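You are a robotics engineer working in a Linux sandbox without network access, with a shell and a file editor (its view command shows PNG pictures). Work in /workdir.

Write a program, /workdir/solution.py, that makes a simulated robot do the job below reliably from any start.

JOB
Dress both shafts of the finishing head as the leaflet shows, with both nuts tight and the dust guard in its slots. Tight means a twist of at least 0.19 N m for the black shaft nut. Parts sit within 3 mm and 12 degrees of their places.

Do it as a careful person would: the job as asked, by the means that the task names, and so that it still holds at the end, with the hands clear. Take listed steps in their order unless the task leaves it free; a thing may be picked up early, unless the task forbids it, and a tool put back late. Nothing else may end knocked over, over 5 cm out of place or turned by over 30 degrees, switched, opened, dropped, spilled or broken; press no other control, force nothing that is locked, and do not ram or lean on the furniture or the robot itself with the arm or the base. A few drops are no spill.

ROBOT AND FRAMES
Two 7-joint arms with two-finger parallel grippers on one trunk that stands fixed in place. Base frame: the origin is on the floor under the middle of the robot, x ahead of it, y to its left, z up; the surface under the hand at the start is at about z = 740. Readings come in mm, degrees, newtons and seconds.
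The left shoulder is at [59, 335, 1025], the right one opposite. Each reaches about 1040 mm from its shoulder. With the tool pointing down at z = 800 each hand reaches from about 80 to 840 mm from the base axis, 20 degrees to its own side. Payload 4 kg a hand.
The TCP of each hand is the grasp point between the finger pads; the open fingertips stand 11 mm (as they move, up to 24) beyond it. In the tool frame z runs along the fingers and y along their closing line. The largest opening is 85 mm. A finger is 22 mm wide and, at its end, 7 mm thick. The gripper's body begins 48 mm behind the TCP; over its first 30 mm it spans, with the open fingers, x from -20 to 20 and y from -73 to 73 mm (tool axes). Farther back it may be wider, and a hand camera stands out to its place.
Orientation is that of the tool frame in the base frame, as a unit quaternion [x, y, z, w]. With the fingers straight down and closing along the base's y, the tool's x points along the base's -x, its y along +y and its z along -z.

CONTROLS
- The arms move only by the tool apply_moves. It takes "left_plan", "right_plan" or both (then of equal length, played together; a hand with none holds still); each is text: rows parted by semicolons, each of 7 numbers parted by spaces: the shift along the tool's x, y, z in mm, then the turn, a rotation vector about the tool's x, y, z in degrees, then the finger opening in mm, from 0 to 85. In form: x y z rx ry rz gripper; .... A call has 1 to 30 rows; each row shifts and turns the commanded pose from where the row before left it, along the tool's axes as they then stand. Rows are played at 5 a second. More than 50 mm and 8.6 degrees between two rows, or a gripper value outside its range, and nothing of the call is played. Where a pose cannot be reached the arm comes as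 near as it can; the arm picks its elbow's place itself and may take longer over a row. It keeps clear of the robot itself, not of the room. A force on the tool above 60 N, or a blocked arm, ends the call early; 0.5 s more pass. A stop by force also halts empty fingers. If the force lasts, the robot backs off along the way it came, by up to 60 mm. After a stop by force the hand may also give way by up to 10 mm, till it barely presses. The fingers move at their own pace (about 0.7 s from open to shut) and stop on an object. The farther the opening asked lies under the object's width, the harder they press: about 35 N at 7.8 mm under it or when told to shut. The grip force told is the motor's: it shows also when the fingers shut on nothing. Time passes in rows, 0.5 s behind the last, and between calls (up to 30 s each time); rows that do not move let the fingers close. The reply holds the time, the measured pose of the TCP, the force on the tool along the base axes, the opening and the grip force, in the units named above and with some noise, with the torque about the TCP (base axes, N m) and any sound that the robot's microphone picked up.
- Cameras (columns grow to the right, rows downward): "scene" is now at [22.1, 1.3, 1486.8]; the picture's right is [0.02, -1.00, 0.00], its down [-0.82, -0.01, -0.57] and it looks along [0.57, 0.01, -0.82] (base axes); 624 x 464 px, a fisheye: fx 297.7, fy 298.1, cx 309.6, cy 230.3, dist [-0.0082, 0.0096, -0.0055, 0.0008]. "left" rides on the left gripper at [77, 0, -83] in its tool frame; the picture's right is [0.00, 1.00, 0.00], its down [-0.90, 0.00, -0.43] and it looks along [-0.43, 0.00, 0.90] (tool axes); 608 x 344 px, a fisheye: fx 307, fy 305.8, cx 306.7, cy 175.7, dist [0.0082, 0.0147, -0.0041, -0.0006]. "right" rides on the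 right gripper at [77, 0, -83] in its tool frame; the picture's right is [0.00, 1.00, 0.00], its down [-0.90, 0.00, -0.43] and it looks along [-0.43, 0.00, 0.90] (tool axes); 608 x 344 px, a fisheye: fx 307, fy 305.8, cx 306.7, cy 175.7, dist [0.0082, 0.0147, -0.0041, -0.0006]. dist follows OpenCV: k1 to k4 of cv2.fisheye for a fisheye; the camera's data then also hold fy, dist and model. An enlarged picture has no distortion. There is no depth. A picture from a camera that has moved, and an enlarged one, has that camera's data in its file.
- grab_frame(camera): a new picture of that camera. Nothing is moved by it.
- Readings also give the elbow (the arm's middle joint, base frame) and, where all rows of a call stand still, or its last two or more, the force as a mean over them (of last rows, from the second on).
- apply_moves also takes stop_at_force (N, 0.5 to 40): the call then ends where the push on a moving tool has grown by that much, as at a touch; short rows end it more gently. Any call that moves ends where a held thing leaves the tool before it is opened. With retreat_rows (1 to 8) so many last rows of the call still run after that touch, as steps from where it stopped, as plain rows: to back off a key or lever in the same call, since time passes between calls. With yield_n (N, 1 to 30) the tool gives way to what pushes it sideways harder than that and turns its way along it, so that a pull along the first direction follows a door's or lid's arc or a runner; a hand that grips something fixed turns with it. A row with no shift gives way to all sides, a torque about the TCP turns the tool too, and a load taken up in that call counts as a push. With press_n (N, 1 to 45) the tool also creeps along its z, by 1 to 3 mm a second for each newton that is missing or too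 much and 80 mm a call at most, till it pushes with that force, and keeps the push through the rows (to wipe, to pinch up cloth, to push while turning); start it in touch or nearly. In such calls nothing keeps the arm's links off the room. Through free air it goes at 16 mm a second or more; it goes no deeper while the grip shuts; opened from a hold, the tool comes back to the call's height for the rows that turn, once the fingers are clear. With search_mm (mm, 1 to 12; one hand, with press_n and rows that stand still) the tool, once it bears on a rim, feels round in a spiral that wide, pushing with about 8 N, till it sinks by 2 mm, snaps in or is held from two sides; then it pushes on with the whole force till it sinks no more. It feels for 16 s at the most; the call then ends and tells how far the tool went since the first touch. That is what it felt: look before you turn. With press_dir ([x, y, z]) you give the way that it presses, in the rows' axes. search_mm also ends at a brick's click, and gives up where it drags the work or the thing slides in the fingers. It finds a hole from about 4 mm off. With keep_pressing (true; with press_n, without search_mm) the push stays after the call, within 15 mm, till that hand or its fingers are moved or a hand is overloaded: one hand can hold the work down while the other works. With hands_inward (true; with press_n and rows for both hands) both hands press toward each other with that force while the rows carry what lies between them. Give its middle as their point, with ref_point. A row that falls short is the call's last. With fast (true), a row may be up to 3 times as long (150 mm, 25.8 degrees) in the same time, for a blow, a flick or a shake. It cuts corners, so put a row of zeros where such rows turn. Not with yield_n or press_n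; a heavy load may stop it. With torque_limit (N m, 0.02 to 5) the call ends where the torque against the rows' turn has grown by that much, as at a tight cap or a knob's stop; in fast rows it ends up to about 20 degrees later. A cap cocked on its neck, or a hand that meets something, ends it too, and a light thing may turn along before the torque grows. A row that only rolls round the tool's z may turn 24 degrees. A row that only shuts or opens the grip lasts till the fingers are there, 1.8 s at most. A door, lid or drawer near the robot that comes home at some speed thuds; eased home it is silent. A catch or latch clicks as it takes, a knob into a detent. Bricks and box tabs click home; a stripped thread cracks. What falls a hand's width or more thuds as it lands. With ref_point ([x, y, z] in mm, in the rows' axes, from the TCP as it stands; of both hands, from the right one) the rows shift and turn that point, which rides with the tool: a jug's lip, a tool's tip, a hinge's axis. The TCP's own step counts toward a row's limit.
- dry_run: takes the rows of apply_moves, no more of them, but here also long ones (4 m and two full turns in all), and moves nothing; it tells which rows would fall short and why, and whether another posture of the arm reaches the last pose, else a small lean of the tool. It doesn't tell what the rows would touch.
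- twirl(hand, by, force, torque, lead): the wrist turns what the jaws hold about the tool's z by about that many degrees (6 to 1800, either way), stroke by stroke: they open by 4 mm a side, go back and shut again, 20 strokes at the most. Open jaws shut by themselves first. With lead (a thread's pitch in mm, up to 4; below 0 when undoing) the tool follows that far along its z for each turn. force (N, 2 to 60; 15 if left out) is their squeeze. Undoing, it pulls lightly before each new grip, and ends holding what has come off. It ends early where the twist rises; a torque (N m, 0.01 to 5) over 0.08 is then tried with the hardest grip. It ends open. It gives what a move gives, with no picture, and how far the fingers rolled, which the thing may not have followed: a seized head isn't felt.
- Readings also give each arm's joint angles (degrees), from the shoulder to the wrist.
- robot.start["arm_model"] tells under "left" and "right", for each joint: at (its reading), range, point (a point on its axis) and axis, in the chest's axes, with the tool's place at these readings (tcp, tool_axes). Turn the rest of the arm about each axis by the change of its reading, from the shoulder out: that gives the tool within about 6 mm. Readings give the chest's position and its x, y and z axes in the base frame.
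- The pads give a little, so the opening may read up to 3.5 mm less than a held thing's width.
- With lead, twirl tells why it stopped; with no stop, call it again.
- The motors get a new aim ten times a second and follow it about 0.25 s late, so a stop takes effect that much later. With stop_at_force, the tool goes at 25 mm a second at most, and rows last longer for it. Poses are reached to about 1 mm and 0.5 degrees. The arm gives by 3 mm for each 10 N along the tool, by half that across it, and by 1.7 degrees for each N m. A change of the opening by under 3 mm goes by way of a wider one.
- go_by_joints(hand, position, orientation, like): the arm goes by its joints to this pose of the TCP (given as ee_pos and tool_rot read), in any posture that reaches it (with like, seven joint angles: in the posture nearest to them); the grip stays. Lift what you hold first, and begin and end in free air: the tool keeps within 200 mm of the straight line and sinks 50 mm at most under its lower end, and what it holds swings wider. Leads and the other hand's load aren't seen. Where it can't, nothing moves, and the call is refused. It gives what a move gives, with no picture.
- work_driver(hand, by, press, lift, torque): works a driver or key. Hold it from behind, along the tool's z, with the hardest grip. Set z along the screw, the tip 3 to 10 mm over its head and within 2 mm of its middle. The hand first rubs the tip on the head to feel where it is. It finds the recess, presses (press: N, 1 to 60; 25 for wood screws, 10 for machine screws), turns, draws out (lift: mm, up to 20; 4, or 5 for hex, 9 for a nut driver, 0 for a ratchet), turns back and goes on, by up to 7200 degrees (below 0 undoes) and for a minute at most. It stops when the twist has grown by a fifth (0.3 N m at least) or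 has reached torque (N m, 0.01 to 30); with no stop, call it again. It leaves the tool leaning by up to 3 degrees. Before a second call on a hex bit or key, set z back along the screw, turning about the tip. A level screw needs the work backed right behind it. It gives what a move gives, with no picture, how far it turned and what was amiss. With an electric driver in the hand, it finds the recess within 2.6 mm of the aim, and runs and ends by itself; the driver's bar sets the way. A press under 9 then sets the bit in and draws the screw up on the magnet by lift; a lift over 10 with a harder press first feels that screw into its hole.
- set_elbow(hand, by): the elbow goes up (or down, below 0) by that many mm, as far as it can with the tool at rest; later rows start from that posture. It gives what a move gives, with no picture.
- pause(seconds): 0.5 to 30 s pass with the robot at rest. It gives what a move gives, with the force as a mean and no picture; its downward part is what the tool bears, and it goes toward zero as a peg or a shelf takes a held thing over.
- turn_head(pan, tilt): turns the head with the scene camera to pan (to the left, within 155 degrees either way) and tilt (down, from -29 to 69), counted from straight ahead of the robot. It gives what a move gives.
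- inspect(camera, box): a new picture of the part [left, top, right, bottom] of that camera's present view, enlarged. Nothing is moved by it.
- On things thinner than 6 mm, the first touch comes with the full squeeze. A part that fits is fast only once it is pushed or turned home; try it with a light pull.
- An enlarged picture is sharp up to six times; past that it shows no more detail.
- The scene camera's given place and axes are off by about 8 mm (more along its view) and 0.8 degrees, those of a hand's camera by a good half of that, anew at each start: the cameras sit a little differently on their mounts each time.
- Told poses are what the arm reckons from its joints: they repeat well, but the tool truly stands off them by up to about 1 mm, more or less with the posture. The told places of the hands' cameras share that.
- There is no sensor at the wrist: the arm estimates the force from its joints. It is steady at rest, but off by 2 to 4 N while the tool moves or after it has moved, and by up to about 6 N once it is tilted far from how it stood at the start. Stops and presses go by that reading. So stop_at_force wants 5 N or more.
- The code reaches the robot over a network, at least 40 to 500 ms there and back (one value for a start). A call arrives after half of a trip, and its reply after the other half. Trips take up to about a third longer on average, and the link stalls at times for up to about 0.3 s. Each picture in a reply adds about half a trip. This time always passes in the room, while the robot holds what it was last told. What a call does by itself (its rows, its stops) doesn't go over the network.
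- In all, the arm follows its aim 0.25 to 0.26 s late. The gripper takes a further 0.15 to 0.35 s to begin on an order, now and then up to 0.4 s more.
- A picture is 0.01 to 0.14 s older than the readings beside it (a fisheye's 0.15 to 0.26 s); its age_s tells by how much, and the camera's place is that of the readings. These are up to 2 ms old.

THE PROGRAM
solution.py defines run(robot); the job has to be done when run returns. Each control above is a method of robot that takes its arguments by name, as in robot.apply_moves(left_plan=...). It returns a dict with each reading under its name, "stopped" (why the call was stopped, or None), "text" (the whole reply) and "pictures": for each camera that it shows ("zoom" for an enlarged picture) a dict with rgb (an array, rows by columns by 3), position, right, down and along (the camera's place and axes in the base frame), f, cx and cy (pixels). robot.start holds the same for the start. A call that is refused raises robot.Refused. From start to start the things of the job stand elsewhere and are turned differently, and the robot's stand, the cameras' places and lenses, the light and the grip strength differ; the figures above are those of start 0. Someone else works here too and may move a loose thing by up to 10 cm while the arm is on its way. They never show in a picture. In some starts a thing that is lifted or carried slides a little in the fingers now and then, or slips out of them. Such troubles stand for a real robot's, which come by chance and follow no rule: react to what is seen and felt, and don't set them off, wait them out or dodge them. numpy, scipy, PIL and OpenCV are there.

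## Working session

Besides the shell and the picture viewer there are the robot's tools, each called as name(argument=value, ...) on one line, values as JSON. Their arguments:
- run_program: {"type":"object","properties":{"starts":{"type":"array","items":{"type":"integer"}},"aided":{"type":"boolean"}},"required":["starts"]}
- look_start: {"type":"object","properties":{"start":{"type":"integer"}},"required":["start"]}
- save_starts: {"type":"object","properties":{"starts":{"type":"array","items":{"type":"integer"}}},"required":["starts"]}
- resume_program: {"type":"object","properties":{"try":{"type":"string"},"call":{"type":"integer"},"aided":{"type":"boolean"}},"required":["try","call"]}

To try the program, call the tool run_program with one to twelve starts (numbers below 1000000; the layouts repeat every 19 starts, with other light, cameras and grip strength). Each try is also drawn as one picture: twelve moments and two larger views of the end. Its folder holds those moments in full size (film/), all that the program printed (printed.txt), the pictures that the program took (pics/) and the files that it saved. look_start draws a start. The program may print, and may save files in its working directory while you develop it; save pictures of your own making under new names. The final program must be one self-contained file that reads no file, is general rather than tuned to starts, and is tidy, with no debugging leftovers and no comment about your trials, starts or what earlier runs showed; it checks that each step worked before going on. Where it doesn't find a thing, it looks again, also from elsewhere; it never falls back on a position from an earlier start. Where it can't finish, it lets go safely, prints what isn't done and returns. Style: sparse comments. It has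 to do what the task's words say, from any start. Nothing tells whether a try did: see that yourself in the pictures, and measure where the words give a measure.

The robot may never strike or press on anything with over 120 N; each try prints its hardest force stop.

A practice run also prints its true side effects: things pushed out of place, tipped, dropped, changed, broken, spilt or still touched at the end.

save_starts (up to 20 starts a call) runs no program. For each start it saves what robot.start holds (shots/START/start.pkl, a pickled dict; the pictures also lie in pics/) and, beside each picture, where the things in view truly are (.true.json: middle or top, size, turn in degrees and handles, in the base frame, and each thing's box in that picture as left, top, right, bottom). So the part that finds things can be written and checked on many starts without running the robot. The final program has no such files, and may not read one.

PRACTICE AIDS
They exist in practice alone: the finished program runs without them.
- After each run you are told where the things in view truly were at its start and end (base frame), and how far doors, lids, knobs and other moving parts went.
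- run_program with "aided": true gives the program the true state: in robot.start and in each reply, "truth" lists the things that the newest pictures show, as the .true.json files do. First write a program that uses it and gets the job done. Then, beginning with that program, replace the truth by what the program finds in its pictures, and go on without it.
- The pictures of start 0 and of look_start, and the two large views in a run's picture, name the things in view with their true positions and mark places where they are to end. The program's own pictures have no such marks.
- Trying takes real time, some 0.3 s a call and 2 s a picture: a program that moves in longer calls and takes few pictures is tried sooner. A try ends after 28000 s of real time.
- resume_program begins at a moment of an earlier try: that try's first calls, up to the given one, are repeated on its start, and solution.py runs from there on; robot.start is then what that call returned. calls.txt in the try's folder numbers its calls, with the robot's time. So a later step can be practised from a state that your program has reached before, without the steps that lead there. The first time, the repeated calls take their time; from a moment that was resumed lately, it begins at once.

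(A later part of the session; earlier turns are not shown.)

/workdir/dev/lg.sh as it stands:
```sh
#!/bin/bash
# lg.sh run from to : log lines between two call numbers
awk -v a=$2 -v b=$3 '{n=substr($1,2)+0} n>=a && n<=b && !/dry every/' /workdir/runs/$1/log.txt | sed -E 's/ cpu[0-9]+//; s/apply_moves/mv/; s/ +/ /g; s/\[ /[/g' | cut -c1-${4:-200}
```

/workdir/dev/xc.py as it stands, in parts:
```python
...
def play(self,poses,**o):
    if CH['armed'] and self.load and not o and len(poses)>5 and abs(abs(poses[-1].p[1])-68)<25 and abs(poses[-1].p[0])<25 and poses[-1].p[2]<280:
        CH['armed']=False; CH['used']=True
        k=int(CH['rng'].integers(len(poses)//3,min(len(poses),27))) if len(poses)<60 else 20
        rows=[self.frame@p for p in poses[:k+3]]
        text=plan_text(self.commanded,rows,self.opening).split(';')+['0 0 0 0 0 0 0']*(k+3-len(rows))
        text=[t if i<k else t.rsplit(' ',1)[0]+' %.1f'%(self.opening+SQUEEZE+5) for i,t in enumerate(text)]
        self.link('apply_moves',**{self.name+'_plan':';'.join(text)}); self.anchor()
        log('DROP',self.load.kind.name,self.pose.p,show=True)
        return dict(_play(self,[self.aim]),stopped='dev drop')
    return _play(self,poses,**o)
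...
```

```bash
cd /workdir; ls runs/030_start1/ck* runs/030_start8/ck* runs/030_start4/ck* runs/030_start15/ck* | awk -F/ '{print $2"/"$3}' | tr '\n' ' '; echo; grep -n "=====" runs/030_start1/log.txt | tail -2; for r in runs/0*_start*/log.txt; do echo $r; grep " guard " $r | grep -v ==== | sed -E 's/ cpu[0-9]+//; s/ +/ /g; s/\[ /[/g' | cut -c1-130 | head -8; done 2>/dev/null | tail -120
```

```text
030_start1/ck0081.pkl 030_start1/ck0109.pkl 030_start1/ck0187.pkl 030_start1/ck0263.pkl 030_start1/ck0352.pkl 030_start1/ck0380.pkl 030_start1/ck0407.pkl 030_start1/ck0436.pkl 030_start1/ck0469.pkl 030_start1/ck0494.pkl 030_start1/ck0531.pkl 030_start1/ck0612.pkl 030_start1/ck0679.pkl 030_start1/ck0713.pkl 030_start1/ck1207.pkl 030_start1/ck1279.pkl 030_start15/ck0065.pkl 030_start15/ck0094.pkl 030_start15/ck0126.pkl 030_start15/ck0159.pkl 030_start15/ck0251.pkl 030_start15/ck0284.pkl 030_start15/ck0315.pkl 030_start15/ck0346.pkl 030_start15/ck0378.pkl 030_start15/ck0443.pkl 030_start15/ck0471.pkl 030_start15/ck0503.pkl 030_start15/ck0536.pkl 030_start15/ck0567.pkl 030_start15/ck0595.pkl 030_start15/ck0647.pkl 030_start4/ck0067.pkl 030_start4/ck0112.pkl 030_start4/ck0144.pkl 030_start4/ck0172.pkl 030_start4/ck0203.pkl 030_start4/ck0231.pkl 030_start4/ck0259.pkl 030_start4/ck0323.pkl 030_start4/ck0354.pkl 030_start4/ck0382.pkl 030_start4/ck0446.pkl 030_start4/ck0477.pkl 030_start4/ck0508.pkl 030_start4/ck0536.pkl 030_start4/ck0575.pkl 030_start4/ck0695.pkl 030_start4/ck1109.pkl 030_start8/ck0067.pkl 030_start8/ck0095.pkl 030_start8/ck0129.pkl 030_start8/ck0160.pkl 030_start8/ck0193.pkl 030_start8/ck0221.pkl 030_start8/ck0286.pkl 030_start8/ck0319.pkl 030_start8/ck0354.pkl 030_start8/ck0384.pkl 030_start8/ck0432.pkl 030_start8/ck0500.pkl 030_start8/ck0528.pkl 030_start8/ck0569.pkl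 030_start8/ck0604.pkl 030_start8/ck0715.pkl 030_start8/ck0795.pkl 
999:[1207 1987s cpu246 p207] ===== the black shaft nut on the left shaft
1066:[1279 2242s cpu251 p217] ===== the dust guard in its slots
[201 748s p44] guard [59.6 0.3 27.9] [-2. 0.3 0.7] guess [59.6 4.5 31.8] 0.85
[210 776s p45] guard [59. -4.2 9.4] [0.2 0.5 -0.1] guess [59. 0. 9.] 0.96
[219 792s p46] guard [58.3 4.3 38.5] [-0.2 0.3 -0.2] guess [58.3 -0.1 37.4] 0.92
runs/019_start7/log.txt
[12 21s p6] guard [106.5 -0.2 -0.6] [0.1 0.6 0.1] guess [107. 0. 0.] 0.88
[144 370s p38] guard [106.4 -0.2 -1. ] [0.2 6.5 0.3] guess [106.5 -0.2 -0.6] 0.91
[153 386s p39] guard [58.9 -0.8 39.4] [0. -0. -0.1] guess [58.9 -0.5 37.9] 0.8
[162 403s p40] guard [59. 0. 10.6] [0. 0.8 -0. ] guess [59. 0. 9.] 0.95
runs/020_start17/log.txt
[12 21s p6] guard [106.8 -0.2 -0.5] [0. 0.6 0.1] guess [107. 0. 0.] 0.87
runs/020_start7/log.txt
[12 21s p6] guard [106.6 -0.2 -0.6] [0.1 0.6 0.1] guess [107. 0. 0.] 0.89
[612 1357s p96] guard [106.7 -0.1 -0.6] [0.1 0.7 0.1] guess [106.6 -0.2 -0.6] 0.91
[621 1373s p97] guard [58.8 -0.3 39.5] [0.1 0.3 0.2] guess [58.8 0.1 37.6] 0.9
[629 1386s p98] guard [59. 0.3 9.5] [-0.1 0.5 -0.1] guess [59. 0. 9.] 0.96
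runs/021_start0/log.txt
[12 23s p6] guard [106.7 -0.2 -0.2] [0.1 0.6 0.1] guess [107. 0. 0.] 0.81
runs/021_start11/log.txt
[12 20s p6] guard [106.4 -0.2 -0.4] [0.1 0.6 0.1] guess [107. 0. 0.] 0.87
runs/021_start14/log.txt
[12 21s p6] guard [106.6 0.1 -0.4] [0.2 0.7 0.2] guess [107. 0. 0.] 0.85
runs/021_start17/log.txt
[12 21s p6] guard [106.8 -0.2 -0.5] [0. 0.6 0.1] guess [107. 0. 0.] 0.87
runs/021_start3/log.txt
[12 21s p6] guard [106.6 -0.2 -0.5] [0.1 0.6 0.1] guess [107. 0. 0.] 0.91
runs/021_start4/log.txt
[12 20s p6] guard [106.4 -0.3 -0.6] [0. 0.7 0. ] guess [107. 0. 0.] 0.88
runs/024_start0/log.txt
[12 23s p6] guard [106.6 0.1 -0. ] [0. 0.5 0.1] guess [107. 0. 0.] 0.82
[603 1403s p94] guard [106.6 0.2 -0.1] [-0. 0.5 0. ] guess [106.6 0.1 -0. ] 0.87
[612 1421s p95] guard [58.6 -0.8 38.6] [0. 0.3 0.1] guess [58.6 -0.5 37.4] 0.87
[621 1439s p96] guard [59. 0.2 9.1] [-0.1 1. -0.1] guess [59. 0. 9.] 0.89
runs/024_start3/log.txt
[12 21s p6] guard [106.7 -0.1 -0.5] [0.1 0.6 0.1] guess [107. 0. 0.] 0.91
[621 1322s p94] guard [106.8 -0.1 -0.2] [0.1 0.5 0.1] guess [106.7 -0.1 -0.5] 0.93
[630 1338s p95] guard [58. 0.6 38. ] [0.2 0.4 0.2] guess [57.9 -0.9 37.2] 0.9
[639 1368s p96] guard [59. -0. 8.9] [-0.3 0.5 -0.1] guess [59. 0. 9.] 0.96
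runs/024_start30/log.txt
[12 21s p6] guard [106.9 -0. -0.4] [0.2 0.5 0.2] guess [107. 0. 0.] 0.85
[665 1468s p106] guard [107. -0.1 -0.7] [0.1 0.6 0.1] guess [106.9 -0. -0.4] 0.93
[674 1485s p107] guard [58.5 -0.3 37.7] [0. 0.2 0.1] guess [58.5 -0.4 37.7] 0.9
[683 1502s p108] guard [59. -0.1 9.4] [0.1 0.8 0. ] guess [59. 0. 9.] 0.96
runs/024_start36/log.txt
[12 23s p6] guard [107. -0. -0.5] [0. 0.7 0.1] guess [107. 0. 0.] 0.88
[658 1561s p101] guard [107. -0.1 -0.4] [-0. 0.7 0. ] guess [107. -0. -0.5] 0.91
[667 1583s p102] guard [58.3 -0.5 39.1] [-0.1 0.2 0.1] guess [58.2 0. 38.2] 0.83
[676 1609s p103] guard [59. -0. 9.3] [0.1 0.7 0.1] guess [59. 0. 9.] 0.95
runs/025_start12/log.txt
[19 26s p11] guard [105.9 0.2 -0.3] [0.3 0.8 0.3] guess [107. 0. 0.] 0.83
[607 1383s p100] guard [105.9 0.1 0.2] [0.3 0.7 0.3] guess [105.9 0.2 -0.3] 0.88
[616 1401s p101] guard [59.6 0.3 38.2] [0.3 0. -0.3] guess [59.6 0.7 37.6] 0.82
[625 1430s p102] guard [59. -0.7 9.3] [-0.1 0.8 -0.1] guess [59. 0. 9.] 0.9
runs/025_start15/log.txt
[12 23s p6] guard [106.8 -0.2 -0.5] [0.1 0.4 0.1] guess [107. 0. 0.] 0.92
runs/025_start4/log.txt
[12 20s p6] guard [107.2 0.1 -0.5] [0.1 0.6 0.1] guess [107. 0. 0.] 0.87
runs/025_start5/log.txt
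[12 20s p6] guard [106.9 -0.3 -0.4] [0.1 0.4 0.1] guess [107. 0. 0.] 0.87
runs/026_start5/log.txt
runs/027_start5/log.txt
[12 20s p6] guard [106.9 -0.3 -0.4] [0.1 0.4 0.1] guess [107. 0. 0.] 0.87
[681 1497s p100] guard [107. -0.4 -0.6] [0. 0.4 -0. ] guess [106.9 -0.3 -0.4] 0.94
[690 1512s p101] guard [58.7 0.3 39.4] [0.2 0.3 0.2] guess [58.7 0.8 38. ] 0.93
[699 1530s p102] guard [59. 0.3 9.5] [0.1 0.5 0. ] guess [59. 0. 9.] 0.97
runs/027_start6/log.txt
[12 21s p6] guard [106.7 -0.3 -0.3] [0.1 0.5 0.2] guess [107. 0. 0.] 0.78
[619 1420s p95] guard [106.7 -0.4 -0. ] [-0. 0.5 0. ] guess [106.7 -0.3 -0.3] 0.93
[628 1437s p96] guard [59.5 0.7 38. ] [-0.1 -0.2 -0.1] guess [59.5 0.3 37.2] 0.89
[637 1459s p97] guard [59. -0.9 9.4] [0. 0.6 -0. ] guess [59. 0. 9.] 0.96
runs/027_start8/log.txt
[12 20s p6] guard [107.2 0.3 -0.3] [-0.1 0.4 0. ] guess [107. 0. 0.] 0.79
runs/027_start9/log.txt
[12 21s p6] guard [106.9 0. -0.3] [0.3 0.5 0.2] guess [107. 0. 0.] 0.87
[621 1406s p99] guard [107. -0.1 -0.4] [0.2 0.5 0.1] guess [106.9 0. -0.3] 0.95
[630 1421s p100] guard [59.5 -0.3 38.7] [-0.2 0.2 -0.1] guess [59.5 0.3 37.6] 0.89
[639 1438s p101] guard [59. 0.1 10. ] [0.2 0.3 0. ] guess [59. 0. 9.] 0.97
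runs/028_start0/log.txt
[12 23s p6] guard [106.6 -0. -0.1] [-0.1 0.5 -0. ] guess [107. 0. 0.] 0.81
runs/028_start3/log.txt
[12 21s p6] guard [107.2 0.1 -0.5] [0.1 0.6 0.1] guess [107. 0. 0.] 0.9
runs/028_start7/log.txt
[12 21s p6] guard [106.8 -0. -0.6] [0.1 0.7 0.1] guess [107. 0. 0.] 0.89
runs/028_start8/log.txt
[12 21s p6] guard [107.3 -0.2 -0.5] [-0.3 0.5 -0.2] guess [107. 0. 0.] 0.83
runs/029_start0/log.txt
[12 23s p6] guard [106.8 0. -0.2] [0. 0.5 0.1] guess [107. 0. 0.] 0.82
runs/029_start3/log.txt
[12 21s p6] guard [107.2 0.2 -0.6] [0.1 0.6 0.2] guess [107. 0. 0.] 0.9
runs/029_start7/log.txt
[12 21s p6] guard [106.7 -0.1 -0.6] [0. 0.6 0.1] guess [107. 0. 0.] 0.89
runs/029_start8/log.txt
[12 20s p6] guard [107. 0.1 -0.4] [-0.2 0.5 -0.1] guess [107. 0. 0.] 0.8
runs/030_start1/log.txt
[12 22s p6] guard [106.7 -0.3 -0.3] [0. 0.5 -0. ] guess [107. 0. 0.] 0.84
[1283 2247s p218] guard [106.7 -0.1 -0.7] [0. 6.5 0.1] guess [106.7 -0.3 -0.3] 0.88
[1292 2263s p219] guard [58.7 0. 38.9] [-0.1 0.1 0.1] guess [58.7 0.8 37.6] 0.83
[1301 2280s p220] guard [59. -3.6 9.9] [0. 0.6 0.1] guess [59. 0. 9.] 0.92
[1310 2294s p221] guard [57.9 3.3 38.9] [0. 0.2 -0.1] guess [57.9 -0.1 38.3] 0.86
[1318 2307s p222] guard [59. -3.5 9.9] [0. 0.4 0.1] guess [59. 0. 9.] 0.92
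[1327 2321s p223] guard [58.4 3.3 38.3] [-0. 0.2 0.2] guess [58.4 -0. 38.1] 0.88
[1336 2341s p224] guard [59. -4.5 9.5] [-0.1 0.5 0. ] guess [59. 0. 9.] 0.91
runs/030_start15/log.txt
[12 23s p6] guard [106.9 -0.3 -0.5] [0. 0.5 0.1] guess [107. 0. 0.] 0.92
[651 1406s p107] guard [107. -0.1 -0.9] [0.1 0.5 0.1] guess [106.9 -0.3 -0.5] 0.95
[660 1423s p108] guard [59.3 -0.5 38.6] [-0.1 0.3 -0.2] guess [59.4 -0.1 38.9] 0.93
[668 1437s p109] guard [59. 0.1 9. ] [-0.1 0.3 -0.1] guess [59. 0. 9.] 0.97
runs/030_start4/log.txt
[12 20s p6] guard [106.8 -0.1 -0.7] [0.1 0.7 0.1] guess [107. 0. 0.] 0.86
[1113 2004s p192] guard [106.8 -0.1 -0.6] [0.1 0.6 0.1] guess [106.8 -0.1 -0.7] 0.89
[1122 2023s p193] guard [62.9 1.1 32.7] [-0.7 -0.7 0.2] guess [62.9 -0.7 37.9] 0.64
[1131 2042s p194] guard [59. 0. 9.4] [0.3 -0.1 -0.1] guess [59. 0. 9.] 0.95
runs/030_start8/log.txt
[12 21s p6] guard [107.2 0.2 -0.3] [-0.2 0.4 -0. ] guess [107. 0. 0.] 0.79
[799 1625s p120] guard [107.2 -0.2 -0.6] [-0.1 0.4 0.1] guess [107.2 0.2 -0.3] 0.91
[808 1642s p121] guard [59. 0.1 39.9] [-0.1 0.3 0.1] guess [58.9 0.4 39. ] 0.85
[817 1658s p122] guard [59. -3.9 9.3] [0.2 0.3 0.1] guess [59. 0. 9.] 0.92
[826 1673s p123] guard [59.8 3.8 38.1] [0. 0. 0.1] guess [59.8 0.4 37.3] 0.83
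[835 1692s p124] guard [59. -4. 9.] [-0. 0.8 0.1] guess [59. 0. 9.] 0.94
[844 1706s p125] guard [58.7 3.3 39.4] [-0. 0.1 -0.1] guess [58.7 0.6 37.2] 0.86
[853 1738s p126] guard [59. -4.6 9.5] [0.2 0.5 0.1] guess [59. 0. 9.] 0.92
```

```bash
cd /workdir; cat dev/sv.py; python3 dev/sv.py 030_start8/v122 030_start8/v123 030_start1/v220 030_start15/v109
```

```text
exec(open('/workdir/dev/lib.py').read())
fs=[f for a in sys.argv[1:] for f in sorted(glob.glob('/workdir/runs/'+a+'*.pkl'))]
showviews(fs,min(4,len(fs)),480 if len(fs)>2 else 608)
```

View /tmp/a.png

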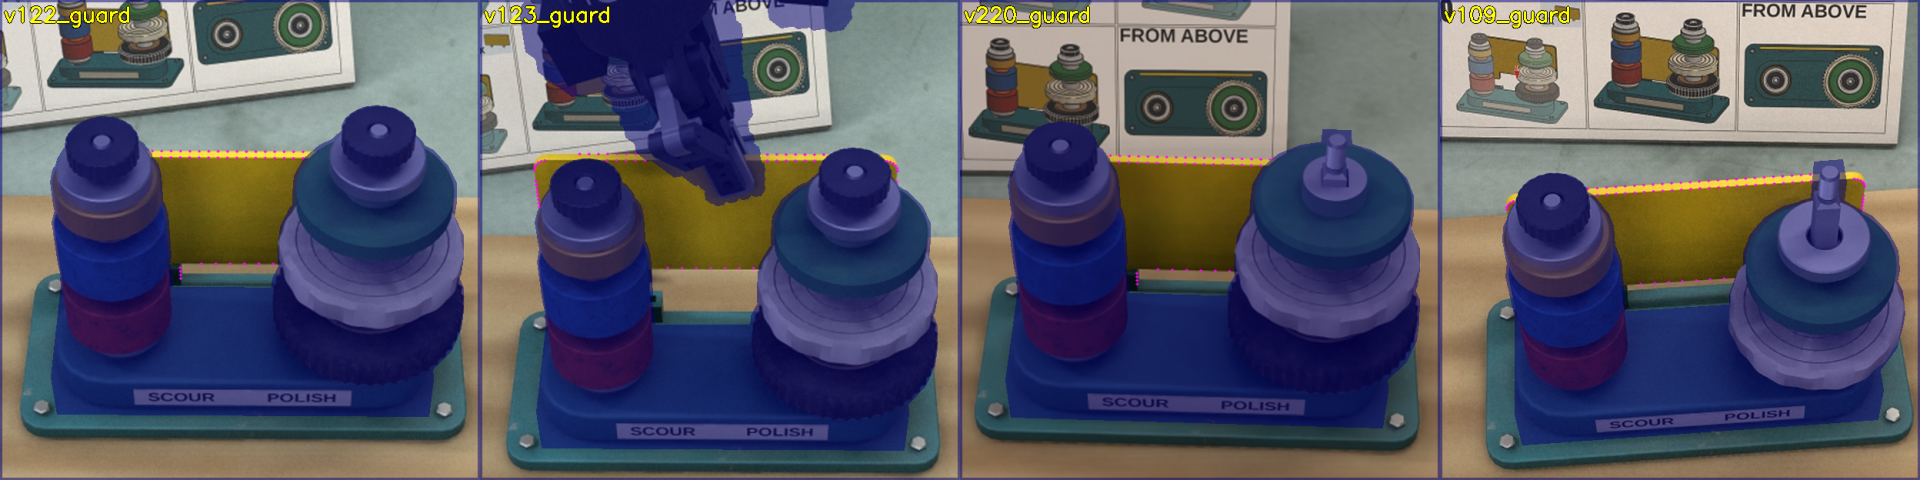

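```bash
cd /workdir; bash dev/lg.sh 030_start4 1109 1140 260; echo; bash dev/lg.sh 027_start9 617 645 260; sed -n 1,140p src/f_plan.py
```

```text
[1109 1997s p191] TROUBLE no black shaft nut is to be found
[1109 1997s p191] GAVE UP the black shaft nut on the right shaft
[1109 1997s p191] ===== the dust guard in its slots
[1111 2000s p191] mv r [-71.4 -392. 320.1] F [1.1 0. -1.9] w 85.1 0.2 j [20 8 23 111 35 23 -51] 
[1112 2004s p191] go_by_joints r [-234.2 -690.6 330.9] F [0.1 2.5 -1.7] w 85.1 0.1 j [-45 14 3 89 -2 52 3] 
[1113 2004s p192] guard [106.8 -0.1 -0.6] [0.1 0.6 0.1] guess [106.8 -0.1 -0.7] 0.89
[1114 2010s p192] go_by_joints r [-47. -48.7 340. ] F [1. -0.4 0. ] w 85.1 0.0 j [8 34 -4 58 -27 80 82] 
[1115 2013s p192] mv r [99.6 16.2 148.3] F [-1.1 -0.8 0.1] w 36.4 0.1 j [12 70 -4 20 -25 81 80] 
[1117 2017s p192] mv r {'stop_at_force': 7} [101.5 17.3 107.4] F [0.4 -0.4 0.1] w 36.4 0.0 j [12 72 -4 24 -25 76 82] 
[1118 2018s p192] mv r [101.4 16.3 107.4] F [0. 0.6 0.5] w 4.8 41.7 j [12 72 -4 24 -25 76 82] 
[1119 2020s p192] mv r [100.5 16.6 127.1] F [0.3 1. -2.7] w 4.8 40.9 j [12 71 -4 22 -25 78 81] 
[1120 2022s p192] mv r [61.6 15.7 146.9] F [4.4 0.4 -2.8] w 5.3 41.3 j [12 62 -6 37 -25 73 82] 
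[1122 2023s p193] guard [62.9 1.1 32.7] [-0.7 -0.7 0.2] guess [62.9 -0.7 37.9] 0.64
[1123 2024s p193] mv r [59.5 13.5 148.7] F [4.4 0. -2.9] w 5.6 42.2 j [11 62 -6 39 -26 73 83] 
[1124 2026s p193] mv r {'stop_at_force': 6} [61. 13.4 136.4] F [4.6 0.8 0.2] w 5.3 41.4 j [11 63 -6 39 -25 72 84] stopped in row 5 (right hand): the force on the tool changed by as much as 
[1125 2033s p193] mv r {'press_n': 8, 'press_dir': [-0.5159, -0.0, 0.8566], 'search_mm': 3} [66.7 10.1 122. ] F [1.7 -1.2 -0.6] w 5.3 41.6 j [11 66 -6 35 -25 74 82] stopped in row 2 (right hand): it sank and bears again, or is held from two the right tool went
[1126 2034s p193] mv r [66.8 10.1 122.1] F [1. 0.5 -1.7] w 14.0 0.0 j [11 66 -6 35 -25 74 82] 
[1127 2036s p193] mv r [66.2 10.2 161.8] F [2. -1.7 1.4] w 14.0 0.1 j [11 64 -6 30 -25 79 80] 
[1129 2038s p193] mv r [-6.2 -23.1 340.3] F [0.1 -0.1 -0.8] w 14.0 0.1 j [9 46 -8 36 -24 91 74] 
[1130 2042s p193] go_by_joints r [-235.1 -690.6 330.9] F [-0.1 1.8 -1. ] w 14.0 0.1 j [-47 14 1 89 -2 52 3] 
[1131 2042s p194] guard [59. 0. 9.4] [0.3 -0.1 -0.1] guess [59. 0. 9.] 0.95
[1131 2042s p194] end

[617 1400s p98] mv r [-0.8 -69. 239. ] F [0.8 2.8 0.3] w 53.2 0.1 j [31 27 16 82 -8 71 -40] 
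[617 1400s p98] ===== the dust guard in its slots
[619 1402s p98] mv r [-1.3 -68.4 320.5] F [0.4 0.9 0.2] w 53.2 0.1 j [31 24 16 71 -7 85 -42] 
[620 1406s p98] go_by_joints r [-86.7 -641. 332.2] F [1.1 1.7 0.7] w 53.2 0.0 j [-46 14 1 88 -2 53 3] 
[621 1406s p99] guard [107. -0.1 -0.4] [0.2 0.5 0.1] guess [106.9 0. -0.3] 0.95
[623 1412s p99] mv r [109.4 -0.3 145.2] F [1.1 1.9 0.8] w 28.0 0.1 j [11 53 -31 58 26 75 52] 
[625 1415s p99] mv r {'stop_at_force': 7} [107.5 0.1 106.4] F [0.8 -0.3 1.1] w 28.0 0.0 j [11 55 -30 61 26 71 51] 
[626 1416s p99] mv r [107.5 0.2 106.5] F [0.4 -0.6 1.3] w 4.8 33.5 j [11 55 -30 60 26 71 51] 
[627 1418s p99] mv r [107.5 0.8 126.8] F [0.6 0.7 -1.1] w 4.8 33.4 j [11 54 -31 59 25 73 52] 
[628 1420s p99] mv r [59.9 0.5 144.8] F [1. 1.2 -1. ] w 4.8 33.5 j [10 47 -32 70 24 70 48] 
[630 1421s p100] guard [59.5 -0.3 38.7] [-0.2 0.2 -0.1] guess [59.5 0.3 37.6] 0.89
[631 1423s p100] mv r [59.3 0.3 139.8] F [1.6 1.9 -0.3] w 4.8 33.2 j [10 47 -32 70 24 69 48] 
[632 1424s p100] mv r {'stop_at_force': 6} [59.5 0.7 134.4] F [1. 2.2 0.5] w 4.8 33.7 j [10 48 -31 71 24 68 48] stopped in row 4 (right hand): the force on the tool changed by as much as 
[633 1430s p100] mv r {'press_n': 8, 'press_dir': [-0.0018, -0.002, 1.0], 'search_mm': 3} [58.1 0.5 116.4] F [1.6 1. 0. ] w 4.8 34.2 j [11 48 -30 73 25 65 47] stopped in row 2 (right hand): it sank and bears again, or is held from two the right tool went since
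[634 1431s p100] mv r [58.1 0.6 116.3] F [1.6 0.8 -0.1] w 14.0 0.0 j [11 48 -30 73 25 65 47] 
[635 1433s p100] mv r [58.4 0.6 156.6] F [1.5 0.8 -0.6] w 14.0 0.2 j [11 46 -31 70 24 70 48] 
[637 1435s p100] mv r [57.7 0.7 320.3] F [0.2 -0.1 1. ] w 14.0 0.0 j [14 41 -32 47 20 96 53] 
[638 1438s p100] go_by_joints r [-87.2 -640.3 332.5] F [0.1 2.1 1.9] w 14.0 0.1 j [-44 14 3 89 -2 53 3] 
[639 1438s p101] guard [59. 0.1 10. ] [0.2 0.3 0. ] guess [59. 0. 9.] 0.97
[639 1438s p101] end


# ---------------------------------------------------------------- planning

HOVER = 22
HEADINGS = range(0, 360, 10)
LEANS = {40: 0, 55: 0.3, 20: 0.8, 70: 0.8, 0: 1.2, 90: 2}       # with what each costs
SPARE = 10                          # how much wider than a part the fingers open
FLIP = rot([180, 0, 0])


@dataclass
class Load:
    kind: Kind
    held: Pose                      # the part in the tool's frame
    inverted: bool = False          # taken upside down, to be stood on its edge

    def points(self):
        return np.c_[self.held.out(self.kind.hull), np.zeros(len(self.kind.hull))]


@dataclass
class Plan:
    cost: float
    arm: Arm
    part: Part
    load: Load
    approach: list                  # tool poses from well above down to the grip
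    goal: Pose                      # where the part is let go
    relay: bool                     # only set down, for a better grip


def grip_pose(kind, lean):
    """The tool in the frame of an upright part; a leaning hand lets the shaft pass beside its palm."""
    axes = attitude(0, lean)
    ahead = -PAD_HALF * max(0, 1 - lean / 30) + 8 * max(0, lean - 60) / 30
    low = 4 if kind is NUT else max(kind.grip_floor + 1, kind.height - 22)
    return Pose([ahead, 0, low] - axes @ [-PAD_HALF, 0, finger_tip(2 * kind.grip_radius)], axes)


def shaft(side, z):
    return Pose([0, SIDES[side] * SHAFT_Y, z])


def tip(side):
    return SQUARE_TOP[side] + STUD


def cheapest_first(candidates, extra):
    """Yield (cost, item) in order of a first cost plus what extra(item) adds, working out few of those."""
    known = []
    for bound, item in sorted((c for c in candidates if c[0] < np.inf), key=lambda c: c[0]) + [(np.inf, None)]:
        known.sort(key=lambda c: -c[0])
        while known and known[-1][0] <= bound:
            yield known.pop()
        if item is not None and (cost := bound + extra(item)) < np.inf:
            known.append((cost, item))


class Planner:
    def __init__(self, bench):
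        self.bench = bench
        self.pulled = []            # where each earlier pull began, and its shift

    def clear(self, ways, shape, skip):
        """Whether straight legs keep wide of everything; an upright leg may pass closer."""
        for a, b in zip(ways, ways[1:]):
            room = self.bench.clearance([a, *between(a, [b], 20, 6)], shape, skip, 16)
            upright = np.hypot(*(a.p - b.p)[:2]) < 1 and a.gap(b)[1] < 1
            if room.min() < (min(room[0], room[-1], 3) - 0.5 if upright else 14):
                return False
        return True

    def exits(self, arm, pose, level, shape, skip):
        """Clear ways from a pose up to a level, each as a list of waypoints."""
        high = lifted(pose, level)
        inward = unit((arm.shoulder - pose.p) * [1, 1, 0])
        inward *= np.sign(np.linalg.norm(high.out(WRIST) - arm.shoulder) - 500)
        ways = [[high]] + [[pose.shifted(first * UP), high.shifted(aside * inward + 20 * UP)]
                           for first, aside in ((40, 80), (40, 160), (100, 120), (10, 160))]
        return (way for way in ways if arm.strain(way[-1]) < np.inf and self.clear([pose, *way], shape, skip))

    def route(self, arm, goals, shape, skip=None):
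        """Straight legs from where the arm is to the first goal, leaving it able to pass the others; or None."""
        def options(pose):
            return [[], [pose.shifted(60 * UP)], *islice(self.exits(arm, pose, TRAVEL_Z, shape, skip), 2)]

        start, entries = arm.aim, options(goals[0])
        routes = [[start, *first, *last[::-1], goals[0]] for first in options(start) for last in entries]
        routes.sort(key=lambda ways: sum(a.gap(b)[0] + 2 * a.gap(b)[1] + 40 for a, b in zip(ways, ways[1:])))
        for ways in islice((ways for ways in routes if self.clear(ways, shape, skip)), 4):
            if arm.follow(arm.joints, start, ways[1:] + goals[1:]) is not None:
                return ways[1:]
        return None

    def descents(self, arm, goals, shape, skip=None):
        """Postures high over the first goal from which the arm gets through them all, each with the legs down."""
        for way in self.exits(arm, goals[0], HOP_Z, shape, skip):
            for posture in arm.chain.postures(arm.frame @ way[-1], arm.joints):
                if arm.follow(posture, way[-1], way[-2::-1] + goals) is not None:
                    yield posture, way[::-1] + goals[:1]

    def sights(self, arm, target, radius, distance, slants, taken=(), skip=None):
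        """Tool poses from which the camera sees target at a slant in this range, unlike the views taken."""
        lens, candidates = arm.lens @ arm.mount, []
        heading = bearing(arm.aim.axes[:, 1]) + 90
        for turn, lean, pitch, farther in grid(range(-180, 180, 20), range(0, 76, 15), [-8, 0, 12], [0, 60]):
            axes = attitude(heading + turn, lean)
            pose = Pose(target - axes @ lens.out(rot([pitch, 0, 0]) @ [0, 0, distance + farther]), axes)
            ray = pose.out(lens.p) - target
            slant = angle_between(ray, UP)
            cost = abs(slant - np.clip(slant, *slants)) / 4 + abs(pitch) / 30 + farther / 40
            cost += sum(max(0, 25 - angle_between(ray, view.camera.p - target)) / 2 for view in taken)
            candidates.append((cost + arm.strain(pose) + arm.aim.gap(pose)[1] / 90, pose))

        def crowding(pose):
            if self.bench.clearance([pose], arm.shape(), cap=16)[0] < 15:
                return np.inf
            shares = np.linspace(0, 1, 12)[:, None]
            ray = np.c_[target + shares * (pose.out(lens.p) - target), radius * (1 - shares)]
            ray = ray[ray[:, 2] - ray[:, 3] > target[2]]
            return max(0, -self.bench.clearance([Pose()], ray, skip, cap=1)[0]) / 3

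        return (pose for _, pose in cheapest_first(candidates, crowding))

    def approach(self, pick):
        """From well above down to a grip, with the part staying midway between the fingers."""
        y = pick.axes[:, 1]
        back = unit(UP - y * y[2])
        return [pick.shifted(30 * back + 35 * UP), pick.shifted(30 * back), pick]

    def picks(self, arm, part, lean):
        """Each grip on a part at this lean: (first cost, (heading, load, approach))."""
        kind, found = part.kind, []
        inverted = bool(kind is NUT and part.pose.z[2] < -0.4)
        for face in [part.pose] + [part.pose @ Pose(kind.height * UP, FLIP)] * (kind.reversible or inverted):
            for heading in HEADINGS:
                grip = spin(heading) @ grip_pose(kind, lean)
                pick = face @ grip
                if face.z[2] < -0.4 or abs(pick.axes[2, 1]) > 0.6 or pick.axes[2, 0] < -0.6:
```

```bash
cd /workdir; for r in runs/02[0-9]_start*/log.txt; do grep -n "slipped out" $r | while IFS=: read n rest; do echo "== $r"; sed -n "$((n-7)),$((n))p" $r | grep -v "dry " | sed -E 's/ cpu[0-9]+//; s/apply_moves/mv/; s/ +/ /g; s/\[ /[/g; s/ j \[[^]]*\]//' | cut -c1-170; done; done 2>/dev/null | head -120
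```

```text
== runs/024_start0/log.txt
[464 840s p75] mv r [-183. -20.6 80.3] F [-1.1 1.7 1.2] w 58.5 0.0 
[466 842s p75] mv r [-183.3 -22.1 45.2] F [-0.7 -0.4 -0.4] w 58.5 0.0 
[467 844s p75] mv r {'stop_at_force': 9} [-183.1 -21.7 14.4] F [-1.8 0.5 2.3] w 58.5 0.1 
[468 846s p75] mv r [-183. -21.7 14.8] F [-1.6 0.6 3. ] w 47.5 29.9 
[469 848s p75] mv r [-182.9 -21.7 45. ] F [-0.1 1.1 1.3] w 38.5 0.1 
[470 849s p75] mv r [-183. -21.8 44.7] F [-1. 1.7 1.1] w 38.5 0.0 stopped in row 1 (right hand): the held thing left the tool; the commanded 
[470 849s p75] TROUBLE the steel flange slipped out of the fingers
== runs/024_start30/log.txt
[347 631s p59] mv r [157.4 -119.4 84.2] F [-1. 3.2 -1. ] w 42.0 0.2 
[349 633s p59] mv r [156.7 -119. 48.9] F [-0.1 4.2 -0.3] w 42.0 0.1 
[350 635s p59] mv r {'stop_at_force': 9} [156.2 -115.4 19.1] F [0.8 1.2 -2.3] w 42.0 0.0 
[351 636s p59] mv r [156.4 -115.4 19.6] F [1. 1.9 -2.2] w 31.9 26.4 
[352 638s p59] mv r [157.1 -118.1 49.6] F [0.6 1.8 -1.4] w 31.9 26.6 
[353 640s p59] mv r [157.4 -118.3 85.1] F [-0.2 1.3 -3.4] w 22.0 0.0 
[353 640s p59] TROUBLE the orange spacer slipped out of the fingers
== runs/024_start30/log.txt
[363 655s p61] mv r [158.5 -121.2 83.4] F [-0.2 2.2 -1.2] w 42.5 0.0 
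[365 657s p61] mv r [158.5 -121.1 49.1] F [-0.8 2.1 -1.2] w 42.5 0.0 
[366 660s p61] mv r {'stop_at_force': 9} [158.5 -119.2 19. ] F [1.3 1. -0.8] w 42.5 0.1 
[367 661s p61] mv r [158.3 -119.2 18.9] F [1.2 1.2 -0.6] w 31.9 26.4 
[368 663s p61] mv r [158.7 -121.6 49.5] F [-1.1 2.4 -2.1] w 31.9 25.5 
[369 664s p61] mv r [158.4 -121.1 84.7] F [-1. 1.5 -2.1] w 29.7 1.5 
[369 664s p61] TROUBLE the orange spacer slipped out of the fingers
== runs/025_start4/log.txt
[460 770s p73] mv l [-157.2 -103.1 90.8] F [-0.6 -0.5 -0.1] w 58.5 0.1 
[462 772s p73] mv l [-155.8 -102.6 54.8] F [0.4 -0.6 -0.9] w 58.5 0.0 
[463 774s p73] mv l {'stop_at_force': 9} [-156.9 -102.7 25.2] F [1.1 -1.1 -0.9] w 58.5 0.0 
[464 776s p73] mv l [-157.1 -102.7 25.4] F [0.9 -1.4 -0.3] w 47.9 37.9 
[465 777s p73] mv l [-156.1 -102.3 54.4] F [-0.4 -0.3 -2.1] w 47.9 38.3 
[466 779s p73] mv l [-156.8 -102.3 89.9] F [0.9 -0.7 0.2] w 38.4 0.0 
[466 779s p73] TROUBLE the steel flange slipped out of the fingers
== runs/025_start4/log.txt
[521 872s p81] mv l {'stop_at_force': 9} [-156.5 -102.1 25.5] F [-1.1 -0.9 -0.4] w 58.0 0.1 
[522 873s p81] mv l [-156.4 -101.9 25.4] F [-0.9 -0.7 0.2] w 47.6 38.4 
[523 875s p81] mv l [-155.5 -101.4 54.7] F [0. 0.1 -2.4] w 47.6 38.3 
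[524 877s p81] mv l [-155.8 -102.1 89.6] F [0. -1. -1.6] w 47.6 38.4 
[526 880s p81] mv l [-19.1 53.7 243.9] F [0. 0.6 0.7] w 38.1 0.0 stopped in row 11 (left hand): the held thing left the tool; the commanded heard: thud
[527 881s p81] TROUBLE the left arm did not arrive: stopped in row 11 (left hand): the held thing left the tool; the commanded pose is now the measured one
[527 881s p81] TROUBLE the steel flange slipped out of the fingers
== runs/025_start5/log.txt
[86 153s p24] mv l {'stop_at_force': 9} [57. 234.6 22.3] F [1.8 -1. 1.4] w 58.4 0.1 
[87 155s p24] mv l [57.1 234.6 22.6] F [1.8 -1.2 0.7] w 46.5 35.4 
[88 157s p24] mv l [57.8 234.1 52.2] F [-0.2 -0.3 -0.6] w 46.5 34.9 
[89 158s p24] mv l [57.1 234. 87.3] F [0.3 -1.1 -1.6] w 46.5 35.5 
[91 161s p24] mv l [-2. 83.8 252.9] F [0.4 -1.3 -0.3] w 38.0 0.1 stopped in row 11 (left hand): the held thing left the tool; the commanded heard: thud
[92 162s p24] TROUBLE the left arm did not arrive: stopped in row 11 (left hand): the held thing left the tool; the commanded pose is now the measured one
[92 162s p24] TROUBLE the steel flange slipped out of the fingers
== runs/027_start5/log.txt
[320 576s p54] mv l [-123.9 -350.9 111.4] F [0.6 0. -2.2] w 41.9 0.2 
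[322 578s p54] mv l [-124.8 -350.6 75.7] F [0.9 -0.6 3.1] w 41.9 0.1 
[323 580s p54] mv l {'stop_at_force': 9} [-124.4 -350.6 45.5] F [0.2 -0.2 2.6] w 41.9 0.0 
[324 581s p54] mv l [-124.4 -350.3 45.7] F [1.2 -0.1 2.3] w 32.0 31.0 
[325 583s p54] mv l [-124.7 -350.2 76. ] F [0.6 0. -2. ] w 32.0 31.3 
[326 584s p54] mv l [-123.8 -350.3 110.9] F [0.7 0.2 0.1] w 22.1 0.0 
[327 586s p54] mv l [-124.2 -350.6 111.1] F [0.5 0.3 0.1] w 41.9 0.2 
[327 586s p54] TROUBLE the white cloth mop slipped out of the fingers
== runs/029_start3/log.txt
[88 158s p23] mv l [-92.2 -23.7 29.5] F [1.9 2.1 -0.4] w 35.3 28.3 
[89 160s p23] mv l [-92.4 -22.9 58.8] F [0. 2.8 -1.4] w 35.3 28.3 
[90 161s p23] mv l [-91.8 -22.8 94.1] F [1.2 1. -0.9] w 35.3 28.6 
[92 169s p23] mv l [-95.8 78.4 137.7] F [1.4 2.2 0. ] w 25.2 0.1 stopped in row 30 (left hand): the held thing left the tool; the commanded heard: thud
[93 170s p23] TROUBLE the left arm did not arrive: stopped in row 30 (left hand): the held thing left the tool; the commanded pose is now the measured one
[94 171s p23] mv l [-95.8 78.2 138. ] F [2. 2.1 -0.4] w 45.1 0.0 
[94 171s p23] TROUBLE the black shaft nut slipped out of the fingers
```

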